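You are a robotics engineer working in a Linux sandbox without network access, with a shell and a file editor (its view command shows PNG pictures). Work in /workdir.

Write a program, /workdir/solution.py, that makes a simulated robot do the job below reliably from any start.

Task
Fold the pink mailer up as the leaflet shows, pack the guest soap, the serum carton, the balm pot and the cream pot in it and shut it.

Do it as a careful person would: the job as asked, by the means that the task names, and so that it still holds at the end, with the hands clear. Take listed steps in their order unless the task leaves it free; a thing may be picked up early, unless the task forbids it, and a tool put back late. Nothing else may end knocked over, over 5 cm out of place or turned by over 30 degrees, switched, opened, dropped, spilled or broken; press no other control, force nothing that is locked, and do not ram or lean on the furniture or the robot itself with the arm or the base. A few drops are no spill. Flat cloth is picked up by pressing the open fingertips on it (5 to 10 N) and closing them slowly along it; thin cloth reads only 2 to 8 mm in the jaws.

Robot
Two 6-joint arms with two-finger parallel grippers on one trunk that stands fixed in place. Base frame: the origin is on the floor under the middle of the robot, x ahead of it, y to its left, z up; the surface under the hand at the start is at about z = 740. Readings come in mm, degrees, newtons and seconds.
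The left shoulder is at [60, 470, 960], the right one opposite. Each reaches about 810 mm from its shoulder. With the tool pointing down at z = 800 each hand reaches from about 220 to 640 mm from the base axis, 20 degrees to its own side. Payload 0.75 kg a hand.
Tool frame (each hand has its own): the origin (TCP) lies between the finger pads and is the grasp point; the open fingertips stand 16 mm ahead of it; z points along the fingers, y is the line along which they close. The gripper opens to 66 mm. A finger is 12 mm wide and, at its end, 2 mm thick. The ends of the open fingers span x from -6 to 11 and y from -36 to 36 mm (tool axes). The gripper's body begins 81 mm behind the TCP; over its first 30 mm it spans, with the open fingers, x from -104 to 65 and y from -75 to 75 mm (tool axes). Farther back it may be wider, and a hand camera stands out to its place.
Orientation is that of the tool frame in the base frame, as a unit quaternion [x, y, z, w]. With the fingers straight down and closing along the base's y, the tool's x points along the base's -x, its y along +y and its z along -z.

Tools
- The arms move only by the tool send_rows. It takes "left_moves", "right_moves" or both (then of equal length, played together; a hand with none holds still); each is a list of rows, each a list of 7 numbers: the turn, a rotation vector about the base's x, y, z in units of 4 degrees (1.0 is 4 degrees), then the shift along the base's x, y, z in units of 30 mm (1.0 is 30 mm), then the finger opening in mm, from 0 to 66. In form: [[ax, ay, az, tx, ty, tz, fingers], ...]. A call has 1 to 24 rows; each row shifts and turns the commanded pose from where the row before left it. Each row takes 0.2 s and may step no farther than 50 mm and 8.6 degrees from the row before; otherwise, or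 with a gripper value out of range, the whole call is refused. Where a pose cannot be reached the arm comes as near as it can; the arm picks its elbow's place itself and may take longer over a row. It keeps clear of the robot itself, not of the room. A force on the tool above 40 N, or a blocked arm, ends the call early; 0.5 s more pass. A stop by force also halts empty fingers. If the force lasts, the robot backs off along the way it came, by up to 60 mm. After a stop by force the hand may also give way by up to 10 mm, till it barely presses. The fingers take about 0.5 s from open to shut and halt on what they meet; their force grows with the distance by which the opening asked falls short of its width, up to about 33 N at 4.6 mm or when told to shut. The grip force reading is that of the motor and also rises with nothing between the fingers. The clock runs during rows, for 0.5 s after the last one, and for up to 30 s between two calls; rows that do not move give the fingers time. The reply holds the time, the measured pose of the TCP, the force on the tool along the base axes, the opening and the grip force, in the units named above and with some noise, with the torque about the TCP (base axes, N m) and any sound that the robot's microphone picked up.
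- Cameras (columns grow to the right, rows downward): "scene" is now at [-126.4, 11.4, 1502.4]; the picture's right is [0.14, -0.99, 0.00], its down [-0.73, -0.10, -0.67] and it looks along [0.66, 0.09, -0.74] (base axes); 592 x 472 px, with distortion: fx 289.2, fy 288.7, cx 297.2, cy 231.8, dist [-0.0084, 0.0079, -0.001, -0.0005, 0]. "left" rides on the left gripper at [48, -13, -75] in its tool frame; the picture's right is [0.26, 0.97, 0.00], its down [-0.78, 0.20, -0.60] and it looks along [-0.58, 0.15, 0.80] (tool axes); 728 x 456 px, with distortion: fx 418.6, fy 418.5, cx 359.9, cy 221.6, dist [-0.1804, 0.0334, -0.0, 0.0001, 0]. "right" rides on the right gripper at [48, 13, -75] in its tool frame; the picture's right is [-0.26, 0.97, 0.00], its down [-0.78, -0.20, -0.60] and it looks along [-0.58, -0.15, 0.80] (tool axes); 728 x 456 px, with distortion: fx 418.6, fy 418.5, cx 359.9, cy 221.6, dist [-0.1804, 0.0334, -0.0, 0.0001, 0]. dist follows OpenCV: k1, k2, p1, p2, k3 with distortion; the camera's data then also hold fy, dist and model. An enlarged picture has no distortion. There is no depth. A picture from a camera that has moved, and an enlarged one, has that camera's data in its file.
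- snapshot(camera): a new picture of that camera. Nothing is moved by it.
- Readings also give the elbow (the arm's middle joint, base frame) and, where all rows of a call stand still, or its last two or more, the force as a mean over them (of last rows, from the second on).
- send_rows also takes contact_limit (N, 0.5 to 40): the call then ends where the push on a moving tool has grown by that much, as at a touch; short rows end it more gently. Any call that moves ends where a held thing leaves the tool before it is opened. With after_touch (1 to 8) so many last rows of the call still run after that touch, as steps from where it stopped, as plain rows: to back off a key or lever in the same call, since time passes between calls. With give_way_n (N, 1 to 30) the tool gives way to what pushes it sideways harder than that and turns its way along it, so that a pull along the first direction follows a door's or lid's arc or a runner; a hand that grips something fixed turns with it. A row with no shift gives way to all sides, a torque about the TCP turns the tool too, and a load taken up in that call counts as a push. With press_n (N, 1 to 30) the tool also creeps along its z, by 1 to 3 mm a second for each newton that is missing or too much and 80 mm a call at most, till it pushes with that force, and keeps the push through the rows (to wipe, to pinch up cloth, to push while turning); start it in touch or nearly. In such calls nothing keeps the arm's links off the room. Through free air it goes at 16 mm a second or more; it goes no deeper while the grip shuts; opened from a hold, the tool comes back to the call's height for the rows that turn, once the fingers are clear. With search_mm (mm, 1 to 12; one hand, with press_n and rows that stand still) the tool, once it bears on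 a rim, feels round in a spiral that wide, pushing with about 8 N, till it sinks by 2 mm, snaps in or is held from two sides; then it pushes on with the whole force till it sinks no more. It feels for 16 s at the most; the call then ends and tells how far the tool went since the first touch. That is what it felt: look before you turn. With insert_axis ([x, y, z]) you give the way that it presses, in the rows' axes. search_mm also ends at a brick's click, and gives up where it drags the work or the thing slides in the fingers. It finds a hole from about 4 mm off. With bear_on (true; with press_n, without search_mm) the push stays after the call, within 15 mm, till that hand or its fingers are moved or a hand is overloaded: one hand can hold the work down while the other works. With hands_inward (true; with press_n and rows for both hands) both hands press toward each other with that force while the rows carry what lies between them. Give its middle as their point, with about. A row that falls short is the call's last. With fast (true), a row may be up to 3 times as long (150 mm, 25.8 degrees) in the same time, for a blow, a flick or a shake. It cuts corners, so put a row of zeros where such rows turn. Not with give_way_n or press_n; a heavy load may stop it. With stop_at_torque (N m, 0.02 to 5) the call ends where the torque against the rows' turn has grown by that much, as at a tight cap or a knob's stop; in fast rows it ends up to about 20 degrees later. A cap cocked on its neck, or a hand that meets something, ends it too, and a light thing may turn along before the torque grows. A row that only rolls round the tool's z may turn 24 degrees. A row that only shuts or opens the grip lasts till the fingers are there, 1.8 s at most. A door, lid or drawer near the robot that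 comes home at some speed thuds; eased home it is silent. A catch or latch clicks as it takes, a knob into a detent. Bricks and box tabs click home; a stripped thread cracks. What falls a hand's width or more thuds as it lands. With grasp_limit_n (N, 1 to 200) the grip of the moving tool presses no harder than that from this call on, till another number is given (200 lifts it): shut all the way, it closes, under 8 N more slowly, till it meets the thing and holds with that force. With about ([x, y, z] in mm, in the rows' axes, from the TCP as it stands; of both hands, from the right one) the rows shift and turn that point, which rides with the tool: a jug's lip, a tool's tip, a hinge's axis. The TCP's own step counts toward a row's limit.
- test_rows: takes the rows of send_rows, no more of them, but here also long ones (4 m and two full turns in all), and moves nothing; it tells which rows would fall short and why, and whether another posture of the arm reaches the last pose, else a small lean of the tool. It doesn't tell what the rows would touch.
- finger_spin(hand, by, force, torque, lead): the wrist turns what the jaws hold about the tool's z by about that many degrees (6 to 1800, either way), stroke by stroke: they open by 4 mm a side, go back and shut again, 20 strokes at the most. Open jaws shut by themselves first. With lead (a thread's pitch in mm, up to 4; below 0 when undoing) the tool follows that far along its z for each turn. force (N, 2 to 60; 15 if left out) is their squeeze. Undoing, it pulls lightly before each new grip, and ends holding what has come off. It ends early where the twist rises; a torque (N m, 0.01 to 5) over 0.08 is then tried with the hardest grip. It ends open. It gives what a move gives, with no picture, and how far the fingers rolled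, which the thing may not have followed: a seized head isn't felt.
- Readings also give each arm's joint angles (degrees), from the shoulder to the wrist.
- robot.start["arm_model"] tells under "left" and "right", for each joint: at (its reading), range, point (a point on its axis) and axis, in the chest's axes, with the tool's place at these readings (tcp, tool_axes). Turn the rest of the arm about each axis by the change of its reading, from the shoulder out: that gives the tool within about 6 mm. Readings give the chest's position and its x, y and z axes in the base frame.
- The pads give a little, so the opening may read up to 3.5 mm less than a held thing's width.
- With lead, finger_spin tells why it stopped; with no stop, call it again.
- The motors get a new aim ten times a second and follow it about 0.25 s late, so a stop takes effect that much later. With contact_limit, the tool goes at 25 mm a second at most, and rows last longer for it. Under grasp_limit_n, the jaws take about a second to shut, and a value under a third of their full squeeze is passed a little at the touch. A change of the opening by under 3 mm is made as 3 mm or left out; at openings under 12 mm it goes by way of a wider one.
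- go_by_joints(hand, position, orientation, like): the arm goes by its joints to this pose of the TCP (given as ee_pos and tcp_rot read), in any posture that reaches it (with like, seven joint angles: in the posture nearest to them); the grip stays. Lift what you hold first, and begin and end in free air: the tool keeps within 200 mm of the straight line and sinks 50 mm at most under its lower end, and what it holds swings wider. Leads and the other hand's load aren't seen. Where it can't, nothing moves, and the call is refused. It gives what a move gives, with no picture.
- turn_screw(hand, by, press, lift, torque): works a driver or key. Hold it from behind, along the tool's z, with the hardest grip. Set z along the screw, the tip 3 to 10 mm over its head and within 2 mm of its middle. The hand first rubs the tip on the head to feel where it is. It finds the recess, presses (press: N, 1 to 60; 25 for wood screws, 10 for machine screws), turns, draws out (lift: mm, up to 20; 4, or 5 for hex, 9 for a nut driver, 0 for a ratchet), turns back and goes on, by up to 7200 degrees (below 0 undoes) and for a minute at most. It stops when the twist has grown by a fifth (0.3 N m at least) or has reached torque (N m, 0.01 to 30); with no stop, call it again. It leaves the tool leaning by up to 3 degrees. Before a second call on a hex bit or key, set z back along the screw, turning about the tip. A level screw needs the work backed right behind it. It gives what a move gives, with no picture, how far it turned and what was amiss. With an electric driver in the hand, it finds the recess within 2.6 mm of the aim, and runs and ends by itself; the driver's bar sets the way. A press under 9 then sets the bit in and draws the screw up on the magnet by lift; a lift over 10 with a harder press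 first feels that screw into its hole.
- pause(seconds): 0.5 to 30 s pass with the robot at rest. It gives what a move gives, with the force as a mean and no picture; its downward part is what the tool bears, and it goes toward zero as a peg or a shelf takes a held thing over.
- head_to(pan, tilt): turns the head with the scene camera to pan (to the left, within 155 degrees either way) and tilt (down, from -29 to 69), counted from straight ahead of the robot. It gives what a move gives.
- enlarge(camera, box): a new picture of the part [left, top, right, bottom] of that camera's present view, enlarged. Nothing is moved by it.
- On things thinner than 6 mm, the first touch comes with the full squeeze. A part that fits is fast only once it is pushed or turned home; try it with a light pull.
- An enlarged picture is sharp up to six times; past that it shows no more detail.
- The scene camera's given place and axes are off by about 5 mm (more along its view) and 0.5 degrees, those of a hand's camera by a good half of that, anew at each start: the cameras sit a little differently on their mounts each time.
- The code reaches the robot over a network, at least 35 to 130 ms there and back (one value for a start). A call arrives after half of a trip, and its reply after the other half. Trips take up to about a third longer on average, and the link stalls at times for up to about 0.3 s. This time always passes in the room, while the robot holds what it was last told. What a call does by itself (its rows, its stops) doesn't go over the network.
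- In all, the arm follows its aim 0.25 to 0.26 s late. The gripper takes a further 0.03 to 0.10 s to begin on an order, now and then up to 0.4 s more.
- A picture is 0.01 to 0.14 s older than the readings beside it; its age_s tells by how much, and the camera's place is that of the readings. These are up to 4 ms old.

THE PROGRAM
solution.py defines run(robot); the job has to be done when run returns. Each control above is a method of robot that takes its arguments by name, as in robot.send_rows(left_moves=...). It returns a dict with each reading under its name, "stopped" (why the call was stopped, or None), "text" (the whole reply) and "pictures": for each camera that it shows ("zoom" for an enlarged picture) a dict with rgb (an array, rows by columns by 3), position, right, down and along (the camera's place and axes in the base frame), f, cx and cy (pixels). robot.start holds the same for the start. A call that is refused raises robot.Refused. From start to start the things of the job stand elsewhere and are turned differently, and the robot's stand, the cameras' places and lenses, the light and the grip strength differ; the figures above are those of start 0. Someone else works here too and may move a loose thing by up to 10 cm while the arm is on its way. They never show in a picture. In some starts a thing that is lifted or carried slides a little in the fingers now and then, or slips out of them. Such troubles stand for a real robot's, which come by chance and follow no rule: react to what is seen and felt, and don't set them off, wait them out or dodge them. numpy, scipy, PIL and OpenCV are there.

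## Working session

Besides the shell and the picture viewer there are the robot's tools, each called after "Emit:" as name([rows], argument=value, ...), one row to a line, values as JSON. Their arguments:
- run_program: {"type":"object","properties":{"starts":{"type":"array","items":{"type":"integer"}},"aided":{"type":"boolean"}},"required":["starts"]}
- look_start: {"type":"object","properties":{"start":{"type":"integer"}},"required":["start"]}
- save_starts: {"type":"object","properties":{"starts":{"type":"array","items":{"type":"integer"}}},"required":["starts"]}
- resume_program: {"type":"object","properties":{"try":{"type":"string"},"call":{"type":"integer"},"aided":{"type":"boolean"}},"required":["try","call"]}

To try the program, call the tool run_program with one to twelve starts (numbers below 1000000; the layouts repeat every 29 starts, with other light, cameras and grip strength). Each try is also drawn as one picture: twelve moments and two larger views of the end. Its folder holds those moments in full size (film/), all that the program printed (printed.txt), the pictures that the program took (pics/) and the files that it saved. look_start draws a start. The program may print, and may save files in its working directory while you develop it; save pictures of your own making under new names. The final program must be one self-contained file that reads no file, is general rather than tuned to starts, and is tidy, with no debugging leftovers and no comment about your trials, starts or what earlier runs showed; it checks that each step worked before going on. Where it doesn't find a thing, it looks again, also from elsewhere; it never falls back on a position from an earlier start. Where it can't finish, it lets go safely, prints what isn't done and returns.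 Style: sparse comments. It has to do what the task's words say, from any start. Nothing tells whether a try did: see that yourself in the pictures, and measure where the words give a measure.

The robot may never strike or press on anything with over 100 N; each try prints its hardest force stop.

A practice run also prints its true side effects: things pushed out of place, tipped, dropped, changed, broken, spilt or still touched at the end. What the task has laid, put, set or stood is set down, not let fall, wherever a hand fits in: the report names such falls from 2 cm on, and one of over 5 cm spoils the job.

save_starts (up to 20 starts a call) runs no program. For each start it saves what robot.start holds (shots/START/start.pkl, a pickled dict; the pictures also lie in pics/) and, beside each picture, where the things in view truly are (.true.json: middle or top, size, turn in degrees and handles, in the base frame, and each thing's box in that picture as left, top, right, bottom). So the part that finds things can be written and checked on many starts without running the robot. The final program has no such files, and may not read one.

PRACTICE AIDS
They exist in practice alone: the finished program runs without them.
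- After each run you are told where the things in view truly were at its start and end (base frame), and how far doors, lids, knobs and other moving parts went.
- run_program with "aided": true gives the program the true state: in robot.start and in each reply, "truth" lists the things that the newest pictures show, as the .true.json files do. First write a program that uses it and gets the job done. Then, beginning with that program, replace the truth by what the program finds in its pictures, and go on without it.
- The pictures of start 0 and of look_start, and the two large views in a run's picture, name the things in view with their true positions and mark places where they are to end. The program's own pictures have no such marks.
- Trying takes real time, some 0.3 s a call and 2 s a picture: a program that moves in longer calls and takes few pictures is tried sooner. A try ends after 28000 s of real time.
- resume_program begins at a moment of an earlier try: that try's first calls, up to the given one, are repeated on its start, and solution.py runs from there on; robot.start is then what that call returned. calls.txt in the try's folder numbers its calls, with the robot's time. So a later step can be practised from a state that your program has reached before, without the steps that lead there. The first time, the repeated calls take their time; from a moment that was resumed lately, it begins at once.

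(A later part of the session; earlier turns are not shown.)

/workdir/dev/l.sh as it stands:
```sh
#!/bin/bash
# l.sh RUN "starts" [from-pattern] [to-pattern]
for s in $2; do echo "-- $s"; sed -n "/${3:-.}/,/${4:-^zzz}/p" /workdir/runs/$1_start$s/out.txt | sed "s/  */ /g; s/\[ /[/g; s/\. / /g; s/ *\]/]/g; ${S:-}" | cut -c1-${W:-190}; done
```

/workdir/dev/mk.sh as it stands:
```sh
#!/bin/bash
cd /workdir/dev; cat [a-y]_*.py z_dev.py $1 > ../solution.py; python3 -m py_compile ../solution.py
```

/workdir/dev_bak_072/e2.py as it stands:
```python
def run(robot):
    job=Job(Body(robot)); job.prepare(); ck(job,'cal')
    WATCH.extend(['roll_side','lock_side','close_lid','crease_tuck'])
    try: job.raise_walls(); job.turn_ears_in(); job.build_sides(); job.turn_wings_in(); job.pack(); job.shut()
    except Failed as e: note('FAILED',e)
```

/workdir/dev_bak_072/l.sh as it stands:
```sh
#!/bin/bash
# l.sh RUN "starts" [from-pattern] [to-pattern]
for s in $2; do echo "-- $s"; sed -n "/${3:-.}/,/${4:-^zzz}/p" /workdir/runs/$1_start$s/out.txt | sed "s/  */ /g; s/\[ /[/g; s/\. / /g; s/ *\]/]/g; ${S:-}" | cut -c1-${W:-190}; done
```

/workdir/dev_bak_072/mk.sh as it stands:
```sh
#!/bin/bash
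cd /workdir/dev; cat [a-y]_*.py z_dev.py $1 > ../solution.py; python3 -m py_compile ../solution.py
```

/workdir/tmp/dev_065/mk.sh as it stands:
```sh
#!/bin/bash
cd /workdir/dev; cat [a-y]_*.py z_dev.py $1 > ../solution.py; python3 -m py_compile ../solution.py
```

```bash
cd /workdir/dev; ./mk.sh e2.py && echo built; cat b_motion.py
```

```text
built


# ---------------------------------------------------------------- motion

STIFFNESS = vec(1.3, 4.6, 3.96, 1.2, 1.7, 1e3)
PLAY = vec(.29, 0, 0, .08, .09, .3)
PLAY_PER_LOAD = vec(.13, .105, .145, .35, .25, 0)
SAG = vec(0, -.18, -.18, -.7, -.45, 0)


class Pose:
    """A true pose of the TCP, the finger opening and the force that the tool is to exert."""

    def __init__(self, p, R, gap=0.0, force=(0, 0, 0)):
        self.p, self.R, self.gap, self.force = np.array(p, float), R, gap, np.array(force, float)

    def but(self, shift=(0, 0, 0), gap=None, force=None):
        return Pose(self.p + shift, self.R, self.gap if gap is None else gap,
                    self.force if force is None else force)

    def toward(self, other, t):
        return Pose(self.p + t * (other.p - self.p), rv(t * logr(other.R @ self.R.T)) @ self.R,
                    self.gap + t * (other.gap - self.gap), self.force + t * (other.force - self.force))


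class Arm:
    """Turns true poses into rows, allowing for the joints' offsets, sag, play and give."""

    def __init__(self, side, reply):
        self.side = side
        self.offset, self.base, self.mount = np.zeros(6), np.zeros(3), np.zeros(6)
        self.read(reply)
        self.resync()

    def read(self, reply):
        s = self.side
        self.read_pose = (vec(*reply[s + '_ee_pos']), Rotation.from_quat(reply[s + '_tcp_rot']).as_matrix())
        q = np.delete(reply[s + '_joint angles'], 2) * vec(-SIDE[s], 1, 1, -SIDE[s], 1, -SIDE[s])
        fine = ik(s, *self.read_pose, like=q)
        self.q = fine if fine is not None and np.abs(fine - q).max() < 1 else q
        self.gap = reply[s + '_finger_gap']
        self.felt = vec(*reply[s + '_ft_force'])

    def resync(self, command=None):
        self.command = command or self.read_pose
        self.goal = Pose(*self.pose(), gap=float(np.clip(self.gap, 0, 66)))
        self.want, self.target = self.q.copy(), self.q.copy()
        self.way, self.bias = np.zeros(6), np.zeros(6)

    def pose(self, q=None):
        p, R = fk(self.side, (self.q if q is None else q) + self.offset)
        return p + self.base, R

    def joints(self, goal, like=None):
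        """Readings for a pose; at the end of its reach the hand may be turned a little from it."""
        p, R, S = goal.p - self.base, goal.R, shoulder(self.side)
        over = np.linalg.norm(p - HAND * R[:, 2] - S) - 596
        q = ik(self.side, p, rv(np.clip(over / 3, 0, 10) * unit(np.cross(R[:, 2], p - S))) @ R, like)
        if q is None or slack((q - self.offset) * (1, 1, 1, 1, 1, .95)) < 0:
            raise Stopped('the %s arm cannot reach %s' % (self.side, goal.p.round()))
        return np.clip(q - self.offset, -173, 173)

    def miss(self):
        return self.pose()[0] - self.goal.p

    def row(self, goal):
        q = self.joints(goal, self.target + self.offset)
        p, _, P, A = chain(self.side, q + self.offset)
        moved, self.target = q - self.target, q
        weight, push = gravity(self.side, q + self.offset), np.cross(A, p - P) @ goal.force / 1000
        want = self.target + push / STIFFNESS
        strained = want - self.want - moved
        self.way = np.clip(self.way + np.where(np.abs(moved) > .05, moved, moved + strained) / .04, -1, 1)
        self.want = want
        play = PLAY + PLAY_PER_LOAD * np.abs(weight - push)
        p, R = fk(self.side, want + self.bias + SAG * weight + play * self.way)
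        shift, turn = p - self.command[0], logr(R @ self.command[1].T)
        part = min(1, 49 / (np.linalg.norm(shift) + 1e-9), 8.5 / (np.linalg.norm(turn) + 1e-9))
        self.command = (self.command[0] + part * shift, rv(part * turn) @ self.command[1])
        self.goal = goal
        return [*(part * turn / 4), *(part * shift / 30), float(np.clip(goal.gap, 0, 66))]

    def learn(self, gain=.3):
        """The robot's commanded pose drifts; a rest in free air shows where to."""
        (p, R), (p0, R0) = self.read_pose, fk(self.side, self.target + self.bias)
        self.command = (self.command[0] + gain * (p - p0), rv(gain * logr(R @ R0.T)) @ self.command[1])

    def trim(self):
        short = self.target - self.q
        self.bias += short * np.where(short * self.way > 0, .9, .4)
        self.want = self.want - short * (np.abs(short) > .06)


class Body:
    def __init__(self, robot):
        self.robot, self.laden, self.clicks = robot, False, 0
        self.arms = {s: Arm(s, robot.start) for s in SIDE}

    def call(self, name, **args):
        try:
            reply = getattr(self.robot, name)(**args)
        except self.robot.Refused as refusal:
            raise Stopped(str(refusal))
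        self.clicks += sum(line.count('click') for line in reply['text'].split('\n') if 'heard' in line)
        if 'left_ee_pos' in reply:
            for arm in self.arms.values():
                arm.read(reply)
        return reply

    def look(self, camera, box=None):
        if box is None:
            return self.call('snapshot', camera=camera)['pictures'][camera]
        return self.call('enlarge', camera=camera, box=[int(b) for b in box])['pictures']['zoom']

    def play(self, tracks, **options):
        """Sends dense poses, one to a row."""
        for s, track in tracks.items():
            q = self.arms[s].target
            for pose in track:
                q = self.arms[s].joints(pose, q + self.arms[s].offset)
        count = max(len(t) for t in tracks.values())
        for first in range(0, count, 24):
            rows, commands = {s: [] for s in tracks}, []
            for i in range(first, min(count, first + 24)):
                for s, t in tracks.items():
                    rows[s].append(self.arms[s].row(t[min(i, len(t) - 1)]))
                commands.append({s: arm.command for s, arm in self.arms.items()})
            while commands:
                reply = self.call('send_rows', **{s + '_moves': r for s, r in rows.items()}, **options)
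                trouble = reply['stopped'] or next((l for l in reply['text'].split('\n') if 'out of reach' in l), None)
                if not trouble:
                    break
                row = re.search(r'row (\d+)', trouble)
                done = min(int(row[1]), len(commands)) if row else len(commands)
                if 'held thing' not in trouble or self.laden:
                    self.laden &= 'held thing' not in trouble
                    for arm in self.arms.values():
                        arm.resync()
                    raise Stopped(trouble)
                for s, command in commands[done - 1].items():
                    self.command(s, *command)
                rows, commands = {s: r[done:] for s, r in rows.items()}, commands[done:]

    def command(self, side, p, R):
        self.call('go_by_joints', hand=side, position=p.tolist(), orientation=Rotation.from_matrix(R).as_quat().tolist())

    def go(self, paths, step=25, turn=6, rest=0, **options):
        """Straight lines through the poses; the hands keep time with each other."""
        if not paths:
            return
        paths = {s: [self.arms[s].goal] + (p if isinstance(p, list) else [p]) for s, p in paths.items()}
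        tracks = {s: [] for s in paths}
        for i in range(1, max(len(p) for p in paths.values())):
            legs = {s: (p[min(i - 1, len(p) - 1)], p[min(i, len(p) - 1)]) for s, p in paths.items()}
            n = max(max(1, np.linalg.norm(b.p - a.p) / step, np.linalg.norm(logr(b.R @ a.R.T)) / turn,
                        np.linalg.norm(b.force - a.force) / 5) for a, b in legs.values())
            n = int(np.ceil(n - 1e-6))
            for s, (a, b) in legs.items():
                tracks[s] += [a.toward(b, (k + 1) / n) for k in range(n)]
        self.play({s: t + t[-1:] * rest for s, t in tracks.items()}, **options)

    def swing(self, goals):
        """Joint by joint through free air."""
        ends = {s: (self.arms[s].target, self.arms[s].joints(g)) for s, g in goals.items()}
        n = 1
        while True:
            tracks = {s: [Pose(*self.arms[s].pose(a + (b - a) * k / n), goals[s].gap) for k in range(n + 1)]
                      for s, (a, b) in ends.items()}
            if all(np.linalg.norm(v.p - u.p) < 36 and np.linalg.norm(logr(v.R @ u.R.T)) < 7.5
                   for t in tracks.values() for u, v in zip(t, t[1:])):
                break
            n += 1 + n // 8
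        for s in goals:
            self.arms[s].bias[:] = 0
        self.play({s: t[1:] + t[-1:] for s, t in tracks.items()})
        for s in goals:
            self.arms[s].learn()

    def settle(self, *sides, within=1.1, tries=3):
        """Trims out what the hands still miss in free air."""
        for _ in range(tries):
            off = [self.arms[s] for s in sides if np.linalg.norm(self.arms[s].miss()) > within]
            if not off:
                break
            for arm in off:
                arm.trim()
            self.play({arm.side: [arm.goal] * 2 for arm in off})

    def home(self, side, pose):
        """Goes there by an absolute command, so that the commanded pose is known from now on."""
        self.command(side, pose.p, pose.R)
        self.arms[side].resync((pose.p, pose.R))
```

Emit:
run_program(starts=[5,9,11,12,13,14,15,16,17,18], aided=true)

```text
start 5: the program ran to its end; ended at 923 s after 503 calls; force stops 0; side effects: none; picture: runs/081_start5/film.png
truly, at the start (base frame, mm): pink mailer middle [420.0, -138.0, 741.0], turned -128.0 degrees; guest soap middle [429.0, 227.0, 758.0], turned 4.0 degrees; pink mailer inside top [423.0, -140.0, 743.0], turned -128.0 degrees; serum carton middle [516.0, 325.0, 759.0], turned -5.0 degrees; balm pot middle [522.0, 229.0, 757.0], turned 10.0 degrees; cream pot middle [426.0, 323.0, 759.0], turned -12.0 degrees; pink mailer front wall middle [353.0, -86.0, 741.0], turned to 0.0 degrees (shut 90.0, open 0.0); pink mailer back wall middle [488.0, -190.0, 741.0], turned to -0.0 degrees (shut 90.0, open 0.0); pink mailer left front ear middle [424.0, 4.0, 741.0], turned to -0.0 degrees (shut 90.0, open 0.0); pink mailer left outer wall middle [495.0, -41.0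, 741.0], turned to -0.0 degrees (shut 90.0, open 0.0); pink mailer right front ear middle [283.0, -178.0, 741.0], turned to -0.0 degrees (shut 90.0, open 0.0); pink mailer right outer wall middle [345.0, -235.0, 741.0], turned to -0.0 degrees (shut 90.0, open 0.0); pink mailer left wall top middle [515.0, -15.0, 741.0], turned to 0.0 degrees (shut 90.0, open 0.0); pink mailer left back ear middle [557.0, -98.0, 741.0], turned to 0.0 degrees (shut 90.0, open 0.0); pink mailer right wall top middle [326.0, -261.0, 741.0], turned to 0.0 degrees (shut 90.0, open 0.0); pink mailer right back ear middle [417.0, -280.0, 741.0], turned to 0.0 degrees (shut 90.0, open 0.0)
truly, at the end (base frame, mm): pink mailer middle [348.0, -12.0, 741.0], turned -98.0 degrees; cream pot middle [331.0, -2.0, 754.0], turned -56.0 degrees; orange cloth middle [444.0, -574.0, 765.0], its own corners [[530.0, -548.0, 745.0], [512.0, -618.0, 745.0], [478.0, -615.0, 750.0], [383.0, -490.0, 745.0]], 26% lying open; cloth tray middle [460.0, -575.0, 752.0], turned -90.0 degrees; sample board middle [474.0, 275.0, 744.0], turned 0.0 degrees; pink mailer right wall top middle [335.0, -101.0, 800.0], turned to 85.4 degrees (shut 90.0, open 0.0)
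truly, parts that move: pink mailer front wall turns from 90 (shut) to 0 (open) degrees: 0 at the start, 0 to 159 on the way, 89.3 at the end; pink mailer back wall turns from 90 (shut) to 0 (open) degrees: -0 at the start, -0 to 156.2 on the way, 91 at the end; pink mailer left front ear turns from 90 (shut) to 0 (open) degrees: -0 at the start, -71.1 to 172 on the way, 89.5 at the end; pink mailer left outer wall turns from 90 (shut) to 0 (open) degrees: -0 at the start, -0.1 to 90.5 on the way, 89.5 at the end; pink mailer right front ear turns from 90 (shut) to 0 (open) degrees: -0 at the start, -71.1 to 159.4 on the way, 89.5 at the end; pink mailer right outer wall turns from 90 (shut) to 0 (open) degrees: -0 at the start, -0 to 90.5 on the way, 89.5 at the end; pink mailer left wall top turns from 90 (shut) to 0 (open) degrees: 0 at the start, 0 to 98.9 on the way, 88.4 at the end; pink mailer left back ear turns from 90 (shut) to 0 (open) degrees: 0 at the start, -52.2 to 172 on the way, 89.5 at the end

start 9: the program ran to its end; ended at 977 s after 494 calls; force stops 0; side effects: none; picture: runs/081_start9/film.png
truly, at the start (base frame, mm): pink mailer middle [356.0, -55.0, 741.0], turned -103.0 degrees; guest soap middle [429.0, 332.0, 758.0], turned 93.0 degrees; pink mailer inside top [360.0, -55.0, 743.0], turned -103.0 degrees; serum carton middle [332.0, 420.0, 759.0], turned 84.0 degrees; balm pot middle [428.0, 425.0, 757.0], turned 99.0 degrees; cream pot middle [333.0, 330.0, 759.0], turned 77.0 degrees; pink mailer front wall middle [273.0, -36.0, 741.0], turned to 0.0 degrees (shut 90.0, open 0.0); pink mailer left front ear middle [299.0, 76.0, 741.0], turned to -0.0 degrees (shut 90.0, open 0.0); pink mailer left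 outer wall middle [383.0, 65.0, 741.0], turned to -0.0 degrees (shut 90.0, open 0.0); pink mailer left wall top middle [390.0, 97.0, 741.0], turned to 0.0 degrees (shut 90.0, open 0.0); pink mailer left inner wall middle [397.0, 128.0, 741.0], turned to 0.0 degrees (shut 90.0, open 0.0); pink mailer right front ear middle [249.0, -148.0, 741.0], turned to -0.0 degrees (shut 90.0, open 0.0); pink mailer back wall middle [440.0, -73.0, 741.0], turned to -0.0 degrees (shut 90.0, open 0.0); pink mailer left back ear middle [463.0, 39.0, 741.0], turned to 0.0 degrees (shut 90.0, open 0.0); pink mailer right outer wall middle [329.0, -174.0, 741.0], turned to -0.0 degrees (shut 90.0, open 0.0); pink mailer right wall top middle [322.0, -206.0, 741.0], turned to 0.0 degrees (shut 90.0, open 0.0)
truly, at the end (base frame, mm): pink mailer middle [349.0, -13.0, 741.0], turned -98.0 degrees; cream pot middle [334.0, -4.0, 754.0], turned -157.0 degrees; orange cloth middle [394.0, -523.0, 765.0], its own corners [[480.0, -498.0, 745.0], [462.0, -568.0, 745.0], [428.0, -565.0, 750.0], [333.0, -440.0, 745.0]], 26% lying open; sample board middle [381.0, 377.0, 744.0], turned 89.0 degrees; cloth tray middle [410.0, -525.0, 752.0], turned -90.0 degrees; mailer leaflet middle [668.0, 307.0, 873.0], turned -86.0 degrees; pink mailer right wall top middle [335.0, -102.0, 800.0], turned to 84.6 degrees (shut 90.0, open 0.0); pink mailer right outer wall middle [335.0, -105.0, 771.0], turned to 89.5 degrees (shut 90.0, open 0.0)
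truly, parts that move: pink mailer front wall turns from 90 (shut) to 0 (open) degrees: 0 at the start, 0 to 158.9 on the way, 89.3 at the end; pink mailer left front ear turns from 90 (shut) to 0 (open) degrees: -0 at the start, -70.8 to 172 on the way, 89.5 at the end; pink mailer left outer wall turns from 90 (shut) to 0 (open) degrees: -0 at the start, -0.1 to 90.5 on the way, 89.5 at the end; pink mailer left wall top turns from 90 (shut) to 0 (open) degrees: 0 at the start, 0 to 99.3 on the way, 88.5 at the end; pink mailer left inner wall turns from 90 (shut) to 0 (open) degrees: 0 at the start, 0 to 110.2 on the way, 90.8 at the end; pink mailer right front ear turns from 90 (shut) to 0 (open) degrees: -0 at the start, -70.8 to 158.3 on the way, 89.5 at the end; pink mailer back wall turns from 90 (shut) to 0 (open) degrees: -0 at the start, -0 to 158.5 on the way, 90.9 at the end; pink mailer left back ear turns from 90 (shut) to 0 (open) degrees: 0 at the start, -60.6 to 172 on the way, 89.5 at the end

start 11: the program ran to its end; ended at 956 s after 522 calls; force stops 0; side effects: none; picture: runs/081_start11/film.png
truly, at the start (base frame, mm): pink mailer middle [330.0, -57.0, 741.0], turned -98.0 degrees; guest soap middle [335.0, 347.0, 758.0], turned 1.0 degrees; pink mailer inside top [334.0, -58.0, 743.0], turned -98.0 degrees; serum carton middle [427.0, 440.0, 759.0], turned -8.0 degrees; balm pot middle [428.0, 344.0, 757.0], turned 7.0 degrees; cream pot middle [337.0, 443.0, 759.0], turned -15.0 degrees; pink mailer left front ear middle [262.0, 68.0, 741.0], turned to -0.0 degrees (shut 90.0, open 0.0); pink mailer left outer wall middle [347.0, 64.0, 741.0], turned to -0.0 degrees (shut 90.0, open 0.0); pink mailer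 front wall middle [246.0, -46.0, 741.0], turned to 0.0 degrees (shut 90.0, open 0.0); pink mailer left wall top middle [351.0, 96.0, 741.0], turned to 0.0 degrees (shut 90.0, open 0.0); pink mailer left inner wall middle [355.0, 128.0, 741.0], turned to 0.0 degrees (shut 90.0, open 0.0); pink mailer left back ear middle [429.0, 45.0, 741.0], turned to 0.0 degrees (shut 90.0, open 0.0); pink mailer back wall middle [415.0, -69.0, 741.0], turned to -0.0 degrees (shut 90.0, open 0.0); pink mailer right front ear middle [232.0, -160.0, 741.0], turned to -0.0 degrees (shut 90.0, open 0.0); pink mailer right outer wall middle [314.0, -179.0, 741.0], turned to -0.0 degrees (shut 90.0, open 0.0); pink mailer left lid wing middle [513.0, 23.0, 741.0], turned to 0.0 degrees (shut 90.0, open 0.0)
truly, at the end (base frame, mm): pink mailer middle [361.0, -8.0, 741.0], turned -98.0 degrees; cream pot middle [350.0, -2.0, 762.0], turned -69.0 degrees; orange cloth middle [344.0, -523.0, 765.0], its own corners [[430.0, -498.0, 745.0], [412.0, -568.0, 745.0], [378.0, -565.0, 750.0], [283.0, -440.0, 745.0]], 26% lying open; sample board middle [383.0, 393.0, 744.0], turned -3.0 degrees; cloth tray middle [360.0, -525.0, 752.0], turned -90.0 degrees; mailer leaflet middle [652.0, 302.0, 873.0], turned -91.0 degrees; pink mailer right wall top middle [348.0, -97.0, 800.0], turned to 88.2 degrees (shut 90.0, open 0.0)
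truly, parts that move: pink mailer left front ear turns from 90 (shut) to 0 (open) degrees: -0 at the start, -71 to 172 on the way, 89.5 at the end; pink mailer left outer wall turns from 90 (shut) to 0 (open) degrees: -0 at the start, -0 to 90.5 on the way, 89.5 at the end; pink mailer front wall turns from 90 (shut) to 0 (open) degrees: 0 at the start, 0 to 158.9 on the way, 89.3 at the end; pink mailer left wall top turns from 90 (shut) to 0 (open) degrees: 0 at the start, 0 to 99.1 on the way, 86.3 at the end; pink mailer left inner wall turns from 90 (shut) to 0 (open) degrees: 0 at the start, 0 to 110.5 on the way, 93 at the end; pink mailer left back ear turns from 90 (shut) to 0 (open) degrees: 0 at the start, -53.7 to 172 on the way, 89.5 at the end; pink mailer back wall turns from 90 (shut) to 0 (open) degrees: -0 at the start, -0 to 156.5 on the way, 90.9 at the end; pink mailer right front ear turns from 90 (shut) to 0 (open) degrees: -0 at the start, -71 to 159.2 on the way, 89.5 at the end

start 12: the program ran to its end; ended at 992 s after 518 calls; force stops 0; side effects: none; picture: runs/081_start12/film.png
truly, at the start (base frame, mm): pink mailer middle [277.0, -18.0, 741.0], turned -76.0 degrees; guest soap middle [265.0, 372.0, 758.0], turned -35.0 degrees; pink mailer inside top [281.0, -17.0, 743.0], turned -76.0 degrees; serum carton middle [394.0, 393.0, 759.0], turned -44.0 degrees; balm pot middle [338.0, 314.0, 757.0], turned -29.0 degrees; cream pot middle [323.0, 448.0, 759.0], turned -51.0 degrees; pink mailer back wall middle [360.0, 3.0, 741.0], turned to -0.0 degrees (shut 90.0, open 0.0); pink mailer left outer wall middle [247.0, 100.0, 741.0], turned to -0.0 degrees (shut 90.0, open 0.0); pink mailer left back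 ear middle [330.0, 114.0, 741.0], turned to 0.0 degrees (shut 90.0, open 0.0); pink mailer front wall middle [194.0, -39.0, 741.0], turned to 0.0 degrees (shut 90.0, open 0.0); pink mailer left wall top middle [239.0, 132.0, 741.0], turned to 0.0 degrees (shut 90.0, open 0.0); pink mailer left inner wall middle [231.0, 163.0, 741.0], turned to 0.0 degrees (shut 90.0, open 0.0); pink mailer lid middle [441.0, 24.0, 741.0], turned to -0.0 degrees (shut 90.0, open 0.0); pink mailer right outer wall middle [307.0, -137.0, 741.0], turned to -0.0 degrees (shut 90.0, open 0.0); pink mailer right back ear middle [387.0, -109.0, 741.0], turned to 0.0 degrees (shut 90.0, open 0.0); pink mailer left lid wing middle [416.0, 124.0, 741.0], turned to 0.0 degrees (shut 90.0, open 0.0)
truly, at the end (base frame, mm): pink mailer middle [357.0, -7.0, 741.0], turned -97.0 degrees; cream pot middle [340.0, 2.0, 754.0], turned 97.0 degrees; orange cloth middle [294.0, -473.0, 765.0], its own corners [[380.0, -448.0, 745.0], [362.0, -518.0, 745.0], [328.0, -515.0, 750.0], [233.0, -390.0, 745.0]], 26% lying open; cloth tray middle [310.0, -475.0, 752.0], turned -90.0 degrees; sample board middle [330.0, 380.0, 744.0], turned -39.0 degrees; mailer leaflet middle [583.0, 370.0, 873.0], turned -91.0 degrees; pink mailer right wall top middle [346.0, -97.0, 800.0], turned to 86.9 degrees (shut 90.0, open 0.0)
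truly, parts that move: pink mailer back wall turns from 90 (shut) to 0 (open) degrees: -0 at the start, -0 to 158.3 on the way, 91 at the end; pink mailer left outer wall turns from 90 (shut) to 0 (open) degrees: -0 at the start, -0.1 to 90.4 on the way, 89.5 at the end; pink mailer left back ear turns from 90 (shut) to 0 (open) degrees: 0 at the start, -59.4 to 172 on the way, 89.5 at the end; pink mailer front wall turns from 90 (shut) to 0 (open) degrees: 0 at the start, 0 to 158.9 on the way, 89.3 at the end; pink mailer left wall top turns from 90 (shut) to 0 (open) degrees: 0 at the start, 0 to 98.7 on the way, 87.4 at the end; pink mailer left inner wall turns from 90 (shut) to 0 (open) degrees: 0 at the start, 0 to 110.6 on the way, 91.9 at the end; pink mailer lid turns from 90 (shut) to 0 (open) degrees: -0 at the start, -7.1 to 91.5 on the way, 91.5 at the end; pink mailer right outer wall turns from 90 (shut) to 0 (open) degrees: -0 at the start, -0.1 to 90.4 on the way, 89.5 at the end

start 13: the program ran to its end; ended at 878 s after 495 calls; force stops 0; side effects: none; picture: runs/081_start13/film.png
truly, at the start (base frame, mm): pink mailer middle [333.0, -95.0, 741.0], turned -110.0 degrees; guest soap middle [337.0, 444.0, 758.0], turned -153.0 degrees; pink mailer inside top [337.0, -96.0, 743.0], turned -110.0 degrees; serum carton middle [296.0, 319.0, 759.0], turned -162.0 degrees; balm pot middle [252.0, 405.0, 757.0], turned -147.0 degrees; cream pot middle [378.0, 357.0, 759.0], turned -169.0 degrees; pink mailer left front ear middle [294.0, 42.0, 741.0], turned to -0.0 degrees (shut 90.0, open 0.0); pink mailer left outer wall middle [375.0, 20.0, 741.0], turned to -0.0 degrees (shut 90.0, open 0.0); pink mailer left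 wall top middle [387.0, 51.0, 741.0], turned to 0.0 degrees (shut 90.0, open 0.0); pink mailer front wall middle [253.0, -65.0, 741.0], turned to 0.0 degrees (shut 90.0, open 0.0); pink mailer left inner wall middle [397.0, 80.0, 741.0], turned to 0.0 degrees (shut 90.0, open 0.0); sample board middle [315.0, 382.0, 744.0], turned -157.0 degrees; pink mailer left back ear middle [452.0, -16.0, 741.0], turned to 0.0 degrees (shut 90.0, open 0.0); mailer leaflet middle [592.0, 295.0, 873.0], turned -90.0 degrees; pink mailer back wall middle [414.0, -124.0, 741.0], turned to -0.0 degrees (shut 90.0, open 0.0); pink mailer right front ear middle [215.0, -174.0, 741.0], turned to -0.0 degrees (shut 90.0, open 0.0)
truly, at the end (base frame, mm): pink mailer middle [364.0, -16.0, 741.0], turned -98.0 degrees; guest soap middle [337.0, 444.0, 758.0], turned -153.0 degrees; pink mailer inside top [368.0, -16.0, 743.0], turned -98.0 degrees; serum carton middle [296.0, 319.0, 759.0], turned -162.0 degrees; balm pot middle [252.0, 405.0, 757.0], turned -147.0 degrees; cream pot middle [378.0, 357.0, 759.0], turned -169.0 degrees; orange cloth middle [294.0, -523.0, 765.0], its own corners [[380.0, -498.0, 745.0], [362.0, -568.0, 745.0], [328.0, -565.0, 750.0], [233.0, -440.0, 745.0]], 26% lying open; sample board middle [315.0, 382.0, 744.0], turned -157.0 degrees; cloth tray middle [310.0, -525.0, 752.0], turned -90.0 degrees; mailer leaflet middle [598.0, 292.0, 873.0], turned -89.0 degrees; pink mailer right lid wing middle [389.0, -100.0, 856.0], turned to 94.9 degrees (shut 90.0, open 0.0); pink mailer right wall top middle [351.0, -105.0, 800.0], turned to 84.9 degrees (shut 90.0, open 0.0); pink mailer right outer wall middle [350.0, -108.0, 771.0], turned to 89.5 degrees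 (shut 90.0, open 0.0); pink mailer left lid wing middle [412.0, 58.0, 856.0], turned to 94.7 degrees (shut 90.0, open 0.0)
truly, parts that move: pink mailer left front ear turns from 90 (shut) to 0 (open) degrees: -0 at the start, -70.2 to 172 on the way, 89.5 at the end; pink mailer left outer wall turns from 90 (shut) to 0 (open) degrees: -0 at the start, -0.1 to 90.5 on the way, 89.5 at the end; pink mailer left wall top turns from 90 (shut) to 0 (open) degrees: 0 at the start, 0 to 98 on the way, 88.2 at the end; pink mailer front wall turns from 90 (shut) to 0 (open) degrees: 0 at the start, 0 to 158.7 on the way, 90.2 at the end; pink mailer left inner wall turns from 90 (shut) to 0 (open) degrees: 0 at the start, 0 to 110.9 on the way, 91.1 at the end; pink mailer left back ear turns from 90 (shut) to 0 (open) degrees: 0 at the start, -48.8 to 167.6 on the way, 89.5 at the end; pink mailer back wall turns from 90 (shut) to 0 (open) degrees: -0 at the start, -0 to 155.1 on the way, 89.2 at the end; pink mailer right front ear turns from 90 (shut) to 0 (open) degrees: -0 at the start, -70.2 to 154.1 on the way, 89.5 at the end
Gave up: the left arm cannot reach [325. 325. 931.]. Not done: packing, shutting the lid.

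start 14: the program ran to its end; ended at 1049 s after 571 calls; force stops 0; side effects: none; picture: runs/081_start14/film.png
truly, at the start (base frame, mm): pink mailer middle [331.0, -92.0, 741.0], turned -65.0 degrees; guest soap middle [404.0, 449.0, 758.0], turned -139.0 degrees; pink mailer inside top [335.0, -91.0, 743.0], turned -65.0 degrees; serum carton middle [393.0, 318.0, 759.0], turned -148.0 degrees; balm pot middle [331.0, 392.0, 757.0], turned -133.0 degrees; cream pot middle [464.0, 374.0, 759.0], turned -155.0 degrees; pink mailer left outer wall middle [279.0, 19.0, 741.0], turned to -0.0 degrees (shut 90.0, open 0.0); pink mailer left wall top middle [266.0, 48.0, 741.0], turned to 0.0 degrees (shut 90.0, open 0.0); pink mailer left inner wall middle [252.0, 77.0, 741.0], turned to 0.0 degrees (shut 90.0, open 0.0); pink mailer left back ear middle [359.0, 47.0, 741.0], turned to 0.0 degrees (shut 90.0, open 0.0); pink mailer left front ear middle [206.0, -23.0, 741.0], turned to -0.0 degrees (shut 90.0, open 0.0); pink mailer back wall middle [409.0, -56.0, 741.0], turned to -0.0 degrees (shut 90.0, open 0.0); pink mailer front wall middle [254.0, -128.0, 741.0], turned to 0.0 degrees (shut 90.0, open 0.0); pink mailer left lid wing middle [442.0, 73.0, 741.0], turned to 0.0 degrees (shut 90.0, open 0.0); pink mailer lid middle [485.0, -21.0, 741.0], turned to -0.0 degrees (shut 90.0, open 0.0); sample board middle [397.0, 384.0, 744.0], turned -143.0 degrees
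truly, at the end (base frame, mm): pink mailer middle [348.0, -13.0, 741.0], turned -99.0 degrees; guest soap middle [336.0, -60.0, 753.0], turned 169.0 degrees; cream pot middle [333.0, -6.0, 754.0], turned -17.0 degrees; orange cloth middle [394.0, -524.0, 765.0], its own corners [[480.0, -498.0, 745.0], [462.0, -568.0, 745.0], [428.0, -565.0, 750.0], [333.0, -440.0, 745.0]], 26% lying open; sample board middle [397.0, 384.0, 744.0], turned -143.0 degrees; cloth tray middle [410.0, -525.0, 752.0], turned -90.0 degrees; pink mailer right wall top middle [335.0, -103.0, 800.0], turned to 81.7 degrees (shut 90.0, open 0.0)
truly, parts that move: pink mailer left outer wall turns from 90 (shut) to 0 (open) degrees: -0 at the start, -0 to 90.5 on the way, 89.5 at the end; pink mailer left wall top turns from 90 (shut) to 0 (open) degrees: 0 at the start, 0 to 98.9 on the way, 88.6 at the end; pink mailer left inner wall turns from 90 (shut) to 0 (open) degrees: 0 at the start, 0 to 110.9 on the way, 90.7 at the end; pink mailer left back ear turns from 90 (shut) to 0 (open) degrees: 0 at the start, -53.5 to 172 on the way, 89.5 at the end; pink mailer left front ear turns from 90 (shut) to 0 (open) degrees: -0 at the start, -71.3 to 172 on the way, 89.5 at the end; pink mailer back wall turns from 90 (shut) to 0 (open) degrees: -0 at the start, -0 to 156.6 on the way, 91 at the end; pink mailer front wall turns from 90 (shut) to 0 (open) degrees: 0 at the start, 0 to 159.1 on the way, 89.3 at the end; pink mailer left lid wing turns from 90 (shut) to 0 (open) degrees: 0 at the start, 0 to 172 on the way, 94.5 at the end

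start 15: the program ran to its end; ended at 971 s after 524 calls; force stops 0; side effects: none; picture: runs/081_start15/film.png
truly, at the start (base frame, mm): pink mailer middle [303.0, -82.0, 741.0], turned -95.0 degrees; guest soap middle [312.0, 438.0, 758.0], turned -104.0 degrees; pink mailer inside top [307.0, -82.0, 743.0], turned -95.0 degrees; serum carton middle [378.0, 325.0, 759.0], turned -113.0 degrees; balm pot middle [285.0, 349.0, 757.0], turned -98.0 degrees; cream pot middle [404.0, 411.0, 759.0], turned -120.0 degrees; pink mailer left outer wall middle [313.0, 40.0, 741.0], turned to -0.0 degrees (shut 90.0, open 0.0); pink mailer left front ear middle [229.0, 40.0, 741.0], turned to -0.0 degrees (shut 90.0, open 0.0); pink mailer left wall top middle [316.0, 73.0, 741.0], turned to 0.0 degrees (shut 90.0, open 0.0); pink mailer left inner wall middle [319.0, 104.0, 741.0], turned to 0.0 degrees (shut 90.0, open 0.0); pink mailer front wall middle [218.0, -75.0, 741.0], turned to 0.0 degrees (shut 90.0, open 0.0); pink mailer left back ear middle [397.0, 26.0, 741.0], turned to 0.0 degrees (shut 90.0, open 0.0); pink mailer back wall middle [388.0, -89.0, 741.0], turned to -0.0 degrees (shut 90.0, open 0.0); pink mailer left lid wing middle [482.0, 7.0, 741.0], turned to 0.0 degrees (shut 90.0, open 0.0); pink mailer lid middle [472.0, -96.0, 741.0], turned to -0.0 degrees (shut 90.0, open 0.0); pink mailer right outer wall middle [293.0, -204.0, 741.0], turned to -0.0 degrees (shut 90.0, open 0.0)
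truly, at the end (base frame, mm): pink mailer middle [355.0, -18.0, 741.0], turned -99.0 degrees; cream pot middle [339.0, -7.0, 754.0], turned -98.0 degrees; orange cloth middle [294.0, -523.0, 765.0], its own corners [[380.0, -498.0, 745.0], [362.0, -568.0, 745.0], [328.0, -565.0, 750.0], [233.0, -440.0, 745.0]], 26% lying open; sample board middle [343.0, 380.0, 744.0], turned -108.0 degrees; cloth tray middle [310.0, -525.0, 752.0], turned -90.0 degrees; mailer leaflet middle [586.0, 318.0, 873.0], turned -89.0 degrees; pink mailer right wall top middle [341.0, -107.0, 800.0], turned to 86.7 degrees (shut 90.0, open 0.0); pink mailer right outer wall middle [341.0, -110.0, 771.0], turned to 89.5 degrees (shut 90.0, open 0.0)
truly, parts that move: pink mailer left outer wall turns from 90 (shut) to 0 (open) degrees: -0 at the start, -0.1 to 90.4 on the way, 89.5 at the end; pink mailer left front ear turns from 90 (shut) to 0 (open) degrees: -0 at the start, -72 to 172 on the way, 89.5 at the end; pink mailer left wall top turns from 90 (shut) to 0 (open) degrees: 0 at the start, 0 to 97.7 on the way, 85.9 at the end; pink mailer left inner wall turns from 90 (shut) to 0 (open) degrees: 0 at the start, 0 to 110.2 on the way, 93.3 at the end; pink mailer front wall turns from 90 (shut) to 0 (open) degrees: 0 at the start, 0 to 159.3 on the way, 89.3 at the end; pink mailer left back ear turns from 90 (shut) to 0 (open) degrees: 0 at the start, -54.4 to 172 on the way, 89.5 at the end; pink mailer back wall turns from 90 (shut) to 0 (open) degrees: -0 at the start, -0 to 156.7 on the way, 90.9 at the end; pink mailer left lid wing turns from 90 (shut) to 0 (open) degrees: 0 at the start, 0 to 172 on the way, 94.6 at the end

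start 16: the program ran to its end; ended at 952 s after 516 calls; force stops 0; side effects: none; picture: runs/081_start16/film.png
truly, at the start (base frame, mm): pink mailer middle [277.0, -99.0, 741.0], turned -107.0 degrees; guest soap middle [333.0, 280.0, 758.0], turned 15.0 degrees; pink mailer inside top [281.0, -100.0, 743.0], turned -107.0 degrees; serum carton middle [400.0, 393.0, 759.0], turned 6.0 degrees; balm pot middle [424.0, 300.0, 757.0], turned 21.0 degrees; cream pot middle [312.0, 374.0, 759.0], turned -1.0 degrees; pink mailer left back ear middle [391.0, -13.0, 741.0], turned to 0.0 degrees (shut 90.0, open 0.0); pink mailer left outer wall middle [312.0, 18.0, 741.0], turned to -0.0 degrees (shut 90.0, open 0.0); pink mailer left wall top middle [322.0, 49.0, 741.0], turned to 0.0 degrees (shut 90.0, open 0.0); pink mailer left inner wall middle [331.0, 80.0, 741.0], turned to 0.0 degrees (shut 90.0, open 0.0); pink mailer back wall middle [359.0, -124.0, 741.0], turned to -0.0 degrees (shut 90.0, open 0.0); pink mailer left lid wing middle [470.0, -49.0, 741.0], turned to 0.0 degrees (shut 90.0, open 0.0); pink mailer left front ear middle [230.0, 35.0, 741.0], turned to -0.0 degrees (shut 90.0, open 0.0); pink mailer lid middle [439.0, -148.0, 741.0], turned to -0.0 degrees (shut 90.0, open 0.0); pink mailer front wall middle [195.0, -74.0, 741.0], turned to 0.0 degrees (shut 90.0, open 0.0); sample board middle [368.0, 336.0, 744.0], turned 11.0 degrees
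truly, at the end (base frame, mm): pink mailer middle [353.0, -14.0, 741.0], turned -96.0 degrees; guest soap middle [341.0, -64.0, 753.0], turned -9.0 degrees; cream pot middle [336.0, -6.0, 754.0], turned -44.0 degrees; orange cloth middle [294.0, -523.0, 765.0], its own corners [[380.0, -498.0, 745.0], [362.0, -568.0, 745.0], [328.0, -565.0, 750.0], [233.0, -440.0, 745.0]], 26% lying open; cloth tray middle [310.0, -525.0, 752.0], turned -90.0 degrees; sample board middle [368.0, 336.0, 744.0], turned 11.0 degrees; mailer leaflet middle [600.0, 325.0, 873.0], turned -90.0 degrees; pink mailer right wall top middle [343.0, -104.0, 800.0], turned to 86.0 degrees (shut 90.0, open 0.0); pink mailer right outer wall middle [343.0, -107.0, 771.0], turned to 89.5 degrees (shut 90.0, open 0.0)
truly, parts that move: pink mailer left back ear turns from 90 (shut) to 0 (open) degrees: 0 at the start, -50.6 to 171.6 on the way, 89.5 at the end; pink mailer left outer wall turns from 90 (shut) to 0 (open) degrees: -0 at the start, -0.1 to 90.5 on the way, 89.5 at the end; pink mailer left wall top turns from 90 (shut) to 0 (open) degrees: 0 at the start, 0 to 99 on the way, 87.9 at the end; pink mailer left inner wall turns from 90 (shut) to 0 (open) degrees: 0 at the start, 0 to 110.9 on the way, 91.4 at the end; pink mailer back wall turns from 90 (shut) to 0 (open) degrees: -0 at the start, -0 to 155.6 on the way, 91 at the end; pink mailer left lid wing turns from 90 (shut) to 0 (open) degrees: 0 at the start, 0 to 172 on the way, 94.4 at the end; pink mailer left front ear turns from 90 (shut) to 0 (open) degrees: -0 at the start, -57.7 to 172 on the way, 89.5 at the end; pink mailer lid turns from 90 (shut) to 0 (open) degrees: -0 at the start, -3.6 to 91.5 on the way, 91.5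 at the end

start 17: the program ran to its end; ended at 1010 s after 554 calls; force stops 0; side effects: none; picture: runs/081_start17/film.png
truly, at the start (base frame, mm): pink mailer middle [421.0, -128.0, 741.0], turned -121.0 degrees; guest soap middle [521.0, 331.0, 758.0], turned 134.0 degrees; pink mailer inside top [424.0, -130.0, 743.0], turned -121.0 degrees; serum carton middle [390.0, 335.0, 759.0], turned 125.0 degrees; balm pot middle [460.0, 401.0, 757.0], turned 140.0 degrees; cream pot middle [449.0, 267.0, 759.0], turned 118.0 degrees; pink mailer front wall middle [348.0, -84.0, 741.0], turned to 0.0 degrees (shut 90.0, open 0.0); pink mailer left front ear middle [409.0, 14.0, 741.0], turned to -0.0 degrees (shut 90.0, open 0.0); pink mailer right front ear middle [290.0, -183.0, 741.0], turned to -0.0 degrees (shut 90.0, open 0.0); pink mailer left outer wall middle [485.0, -23.0, 741.0], turned to -0.0 degrees (shut 90.0, open 0.0); pink mailer left wall top middle [501.0, 4.0, 741.0], turned to 0.0 degrees (shut 90.0, open 0.0); pink mailer right outer wall middle [357.0, -233.0, 741.0], turned to -0.0 degrees (shut 90.0, open 0.0); sample board middle [455.0, 335.0, 744.0], turned 130.0 degrees; pink mailer back wall middle [494.0, -173.0, 741.0], turned to -0.0 degrees (shut 90.0, open 0.0); pink mailer left inner wall middle [518.0, 31.0, 741.0], turned to 0.0 degrees (shut 90.0, open 0.0); pink mailer right wall top middle [341.0, -261.0, 741.0], turned to 0.0 degrees (shut 90.0, open 0.0)
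truly, at the end (base frame, mm): pink mailer middle [337.0, -14.0, 741.0], turned -98.0 degrees; cream pot middle [321.0, -4.0, 754.0], turned 82.0 degrees; orange cloth middle [394.0, -574.0, 765.0], its own corners [[480.0, -548.0, 745.0], [462.0, -618.0, 745.0], [428.0, -615.0, 750.0], [333.0, -490.0, 745.0]], 26% lying open; cloth tray middle [410.0, -575.0, 752.0], turned -90.0 degrees; sample board middle [455.0, 335.0, 744.0], turned 130.0 degrees; pink mailer right wall top middle [324.0, -104.0, 800.0], turned to 88.1 degrees (shut 90.0, open 0.0)
truly, parts that move: pink mailer front wall turns from 90 (shut) to 0 (open) degrees: 0 at the start, 0 to 158.6 on the way, 89.3 at the end; pink mailer left front ear turns from 90 (shut) to 0 (open) degrees: -0 at the start, -69.9 to 172 on the way, 89.5 at the end; pink mailer right front ear turns from 90 (shut) to 0 (open) degrees: -0 at the start, -69.9 to 155.8 on the way, 89.5 at the end; pink mailer left outer wall turns from 90 (shut) to 0 (open) degrees: -0 at the start, -0.1 to 90.5 on the way, 89.6 at the end; pink mailer left wall top turns from 90 (shut) to 0 (open) degrees: 0 at the start, 0 to 93.2 on the way, 81.9 at the end; pink mailer right outer wall turns from 90 (shut) to 0 (open) degrees: -0 at the start, -0 to 90.5 on the way, 89.5 at the end; pink mailer back wall turns from 90 (shut) to 0 (open) degrees: -0 at the start, -0 to 156.3 on the way, 91 at the end; pink mailer left inner wall turns from 90 (shut) to 0 (open) degrees: 0 at the start, -0.4 to 110.8 on the way, 97.4 at the end

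start 18: the program ran to its end; ended at 985 s after 512 calls; force stops 0; side effects: none; picture: runs/081_start18/film.png
truly, at the start (base frame, mm): pink mailer middle [367.0, -97.0, 741.0], turned -98.0 degrees; guest soap middle [462.0, 315.0, 758.0], turned 133.0 degrees; pink mailer inside top [371.0, -97.0, 743.0], turned -98.0 degrees; serum carton middle [331.0, 322.0, 759.0], turned 124.0 degrees; balm pot middle [402.0, 386.0, 757.0], turned 139.0 degrees; cream pot middle [389.0, 253.0, 759.0], turned 117.0 degrees; sample board middle [396.0, 320.0, 744.0], turned 129.0 degrees; pink mailer left front ear middle [298.0, 28.0, 741.0], turned to -0.0 degrees (shut 90.0, open 0.0); mailer leaflet middle [650.0, 275.0, 873.0], turned -90.0 degrees; pink mailer front wall middle [282.0, -86.0, 741.0], turned to 0.0 degrees (shut 90.0, open 0.0); pink mailer left outer wall middle [383.0, 25.0, 741.0], turned to -0.0 degrees (shut 90.0, open 0.0); pink mailer left wall top middle [387.0, 57.0, 741.0], turned to 0.0 degrees (shut 90.0, open 0.0); pink mailer left inner wall middle [391.0, 88.0, 741.0], turned to 0.0 degrees (shut 90.0, open 0.0); pink mailer left back ear middle [465.0, 6.0, 741.0], turned to 0.0 degrees (shut 90.0, open 0.0); pink mailer right front ear middle [268.0, -200.0, 741.0], turned to -0.0 degrees (shut 90.0, open 0.0); pink mailer back wall middle [452.0, -108.0, 741.0], turned to -0.0 degrees (shut 90.0, open 0.0)
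truly, at the end (base frame, mm): pink mailer middle [346.0, -14.0, 741.0], turned -98.0 degrees; guest soap middle [338.0, -60.0, 753.0], turned 170.0 degrees; cream pot middle [333.0, -6.0, 754.0], turned 82.0 degrees; orange cloth middle [344.0, -573.0, 765.0], its own corners [[430.0, -548.0, 745.0], [412.0, -618.0, 745.0], [378.0, -615.0, 750.0], [283.0, -490.0, 745.0]], 26% lying open; cloth tray middle [360.0, -575.0, 752.0], turned -90.0 degrees; sample board middle [396.0, 320.0, 744.0], turned 129.0 degrees; mailer leaflet middle [650.0, 275.0, 873.0], turned -90.0 degrees; pink mailer right wall top middle [333.0, -104.0, 800.0], turned to 88.3 degrees (shut 90.0, open 0.0)
truly, parts that move: pink mailer left front ear turns from 90 (shut) to 0 (open) degrees: -0 at the start, -70.3 to 172 on the way, 89.5 at the end; pink mailer front wall turns from 90 (shut) to 0 (open) degrees: 0 at the start, 0 to 158.8 on the way, 89.3 at the end; pink mailer left outer wall turns from 90 (shut) to 0 (open) degrees: -0 at the start, -0.1 to 90.5 on the way, 89.5 at the end; pink mailer left wall top turns from 90 (shut) to 0 (open) degrees: 0 at the start, -1.3 to 98.9 on the way, 89 at the end; pink mailer left inner wall turns from 90 (shut) to 0 (open) degrees: 0 at the start, 0 to 106.1 on the way, 90.3 at the end; pink mailer left back ear turns from 90 (shut) to 0 (open) degrees: 0 at the start, -58.5 to 172 on the way, 89.5 at the end; pink mailer right front ear turns from 90 (shut) to 0 (open) degrees: -0 at the start, -70.3 to 155.1 on the way, 89.5 at the end; pink mailer back wall turns from 90 (shut) to 0 (open) degrees: -0 at the start, -0 to 157.9 on the way, 91 at the end
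```

```bash
cd /workdir/dev; W=210 ./l.sh 081 "13 11" "== wings"
```

```text
-- 13
== wings call 391 t 717.5
393 unpacked [357 -19 -98] e[-8.8 -3 0.9] 233-2 lid=0 Lwing=95/95 Rtop=90/85 Rwing=97/95 
 guest[-449, -102, 18]y-55t0 serum[-319, -123, 19]y-64t0 balm [-397, -180, 17]y-49t0 cream[-370, -48, 19]y-71t0 |
STOPPED the left arm cannot reach [325 325 931.]
412 carry_out [357 -19 -98] e[-8.6 -3 0.8] 230-1 fr=90 bk=89 lid=-0 tuck=2~3 LfrE=90 LbkE=90 Louter=90 Ltop=90 Linner=90 Lwing=95/95 RfrE=90 RbkE=90 Router=90/90 Rtop=90/85 Rinner=90 Rwing=96/95 
414 unpacked [357 -19 -98] e[-7 -3.1 -0.3] 231-0 lid=-0 Lwing=95 Rtop=90/85 Rwing=96/95 
 guest[-451, -91, 18]y-55t0 serum[-322, -114, 19]y-64t0 balm [-401, -169, 17]y-49t0 cream[-371, -38, 19]y-71t0 |
STOPPED the left arm cannot reach [325 325 931.]
433 carry_out [357 -19 -98] e[-8.5 -3 0.6] 231-1 fr=90 bk=89 lid=-0 tuck=2~3 LfrE=90 LbkE=90 Louter=90 Ltop=90 Linner=90 Lwing=95/95 RfrE=90 RbkE=90/90 Router=90/90 Rtop=90/85 Rinner=90 Rwing=96/95 
435 unpacked [357 -19 -98] e[-7 -3.1 -0.3] 232-1 lid=-0 Lwing=95 Rtop=90/85 Rwing=96/95 
 guest[-451, -91, 18]y-55t0 serum[-322, -114, 19]y-64t0 balm [-401, -169, 17]y-49t0 cream[-371, -38, 19]y-71t0 |
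STOPPED the left arm cannot reach [325 325 931.]
454 carry_out [357 -19 -98] e[-8.3 -2.9 0.7] 229-0 fr=90 bk=89 lid=-1 tuck=3~3 LfrE=90 LbkE=90 Louter=90 Ltop=90 Linner=90 Lwing=95/95 RfrE=90 RbkE=90 Router=90/90 Rtop=90/85 Rinner=90 Rwing=96/95 
456 unpacked [357 -19 -98] e[-7.1 -3.1 -0.3] 231-0 lid=-1 Lwing=95 Rtop=90/85 Rwing=96/95 
 guest[-451, -91, 18]y-55t0 serum[-322, -114, 19]y-64t0 balm [-401, -169, 17]y-49t0 cream[-371, -38, 19]y-71t0 |
STOPPED the left arm cannot reach [325 325 931.]
475 carry_out [357 -19 -98] e[-7.4 -3 0.1] 231-0 fr=90 bk=89 lid=-1 tuck=3~3 LfrE=90 LbkE=90 Louter=90 Ltop=90 Linner=90 Lwing=95 RfrE=90 RbkE=90 Router=90/90 Rtop=90/85 Rinner=90 Rwing=96/95 
477 unpacked [357 -19 -98] e[-7 -3.1 -0.3] 228-0 lid=-1 Lwing=95 Rtop=90/85 Rwing=96/95 
 guest[-451, -91, 18]y-55t0 serum[-322, -114, 19]y-64t0 balm [-401, -169, 17]y-49t0 cream[-371, -38, 19]y-71t0 |
STOPPED the left arm cannot reach [325 325 931.]
FAILED the left arm cannot reach [325 325 931.]
-- 11
== wings call 369 t 682.6
371 unpacked [358 -17 -98] e[-6.8 -0 0.7] 208-2 lid=-0 Lwing=96/95 Rwing=95/94 
 guest[-355, -83, 18]y-81t0 serum[-461, -6, 19]y90t0 balm [-366, 9, 17]y-75t0 cream[-450, -95, 19]y83t0 |
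372 survey guest[332, 347, 1, 748]e[-2.6 -0.4 -0.2]r25 serum[424, 438, -8, 748]e[-3.2 -1.8 -0.4]r22 balm [425, 343, 36, 748]e[-2.7 -0.7 0]r27 cream[334, 442, 36, 748]e[-2.6 -0.9 0]r24
377 hover guest soap [-3.5 1.2 0] e[-6.1 0.8 -0.2]
 gap 37.4 [-2.1 -0.4 -1.1]
386 put [358 -17 -98] e[-4.9 0 -0.2] 211-2 
 put down l:m[0 0 2]F[-4 -3 4]g37
396 hover serum carton [-2.1 2.2 180] e[-5.3 0.4 -0.4]
 gap 22.5 [-0.9 3.6 -0.3]
401 >> stopped in row 4 (left hand): the held thing left the tool; the commanded pose is now the measured one
STOPPED stopped in row 4 (left hand): the held thing left the tool; the commanded pose is now the measured one
412 carry_out [358 -17 -98] e[-4.6 0.1 -0.5] 201-0 fr=90 bk=89 lid=-1 tuck=4~3 LfrE=90 LbkE=90 Louter=90 Ltop=90 Linner=90 Lwing=96 RfrE=90 RbkE=90 Router=90/90 Rtop=90/88 Rinner=90 Rwing=95/94 
414 unpacked [358 -17 -98] e[-4.9 0.2 -0.4] 199-0 lid=-2 Lwing=96/95 Rwing=95/94 
 guest[47, -4, 13]y88t0 serum[-461, 8, 19]y83t0 balm [-366, 19, 17]y-75t0 cream[-453, -84, 19]y83t0 |
415 survey serum[426, 438, 164, 748]e[-3.4 -1.4 -0.6]r26 balm [425, 343, 0, 748]e[-2.6 -0.7 -0]r27 cream[334, 442, 36, 748]e[-2.8 -0.8 0]r24
421 hover serum carton [-2.2 1.7 -0.2] e[-5.7 0.2 -0.8]
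 gap 21.2 [0.9 1.4 -1.3]
432 put [359 -17 -98] e[-4.5 0.1 -0.4] 199-0 
 put down l:m[1 -1 1]F[-1 -1 5]g21
443 hover balm pot [-3.4 1.1 36] e[-6 0.5 0]
 gap 38.9 [0.9 1.1 -0.1]
452 put [359 -17 -98] e[-5 0.2 -0.3] 199-1 
 put down l:m[1 -1 2]F[-4 -4 4]g39
462 hover cream pot [-3.1 1.2 12] e[-5.9 0.5 0]
 gap 36.3 [-1.8 -0.9 -0.8]
471 put [360 -18 -98] e[-4.9 0.1 -0.2] 203-0 
 put down l:m[1 2 6]F[-3 -2 10]g36
480 unpacked [360 -18 -98] e[-6.4 -0.2 0.4] 195-0 lid=-1 Lwing=95/95 Rwing=95/94 
 guest[48, -5, 13]y87t0 serum[-54, -7, 14]y-85t0 balm [-7, 26, 12]y-80t0 cream[-4, -15, 22]y31t30 |
== packed call 480 t 865.7
shut? True 44 0 [360.3 -17.8 -98.1] None
483 tuck_lid_in [360 -18 -98] e[-5.2 -0.1 -0.3] 195-0 lid=-1 tuck=4~3 Lwing=95 Rwing=95/94 
489 confirm [360 -18 -98] e[-5.5 -0 0.1] 192-1 r:m[1 1 2]F[-2 2 -1]g0
 crease_tuck held r:m[1 1 2]F[-2 2 -2]g0
 crease_tuck turned l:m[1 -1 0]F[1 -1 3]g2 r:m[0 -2 1]F[-1 0 0]g0
497 expect [365 -14 -98] e[-5.3 0.1 -0.2] 173-4 lid=-1/-0 tuck=46/40 r:m[-1 2 4]F[0 0 -2]g0
== tuck call 497 t 902.8
 close_lid steered l:m[-2 3 4]F[-2 -5 5]g50 r:m[0 0 3]F[0 3 -1]g0
 close_lid half l:m[1 1 3]F[1 0 5]g37 r:m[1 -1 2]F[0 2 0]g0
 close_lid in l:m[1 0 2]F[1 -2 5]g37 r:m[2 -1 0]F[0 1 0]g0
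 close_lid over l:m[-3 -1 -6]F[1 2 2]g62 r:m[0 1 2]F[1 -1 0]g0
 close_lid down l:m[-5 -3 -2]F[-2 -2 15]g62 r:m[0 1 2]F[1 -2 0]g0
shut? True 62 0 [356.1 -7.8 -98.8] None
proud -4.047615559567475 l:m[0 -1 0]F[1 2 18]g0
shut? True 62 0 [356.2 -8.2 -98.8] None
== shut call 522 t 956.1
```

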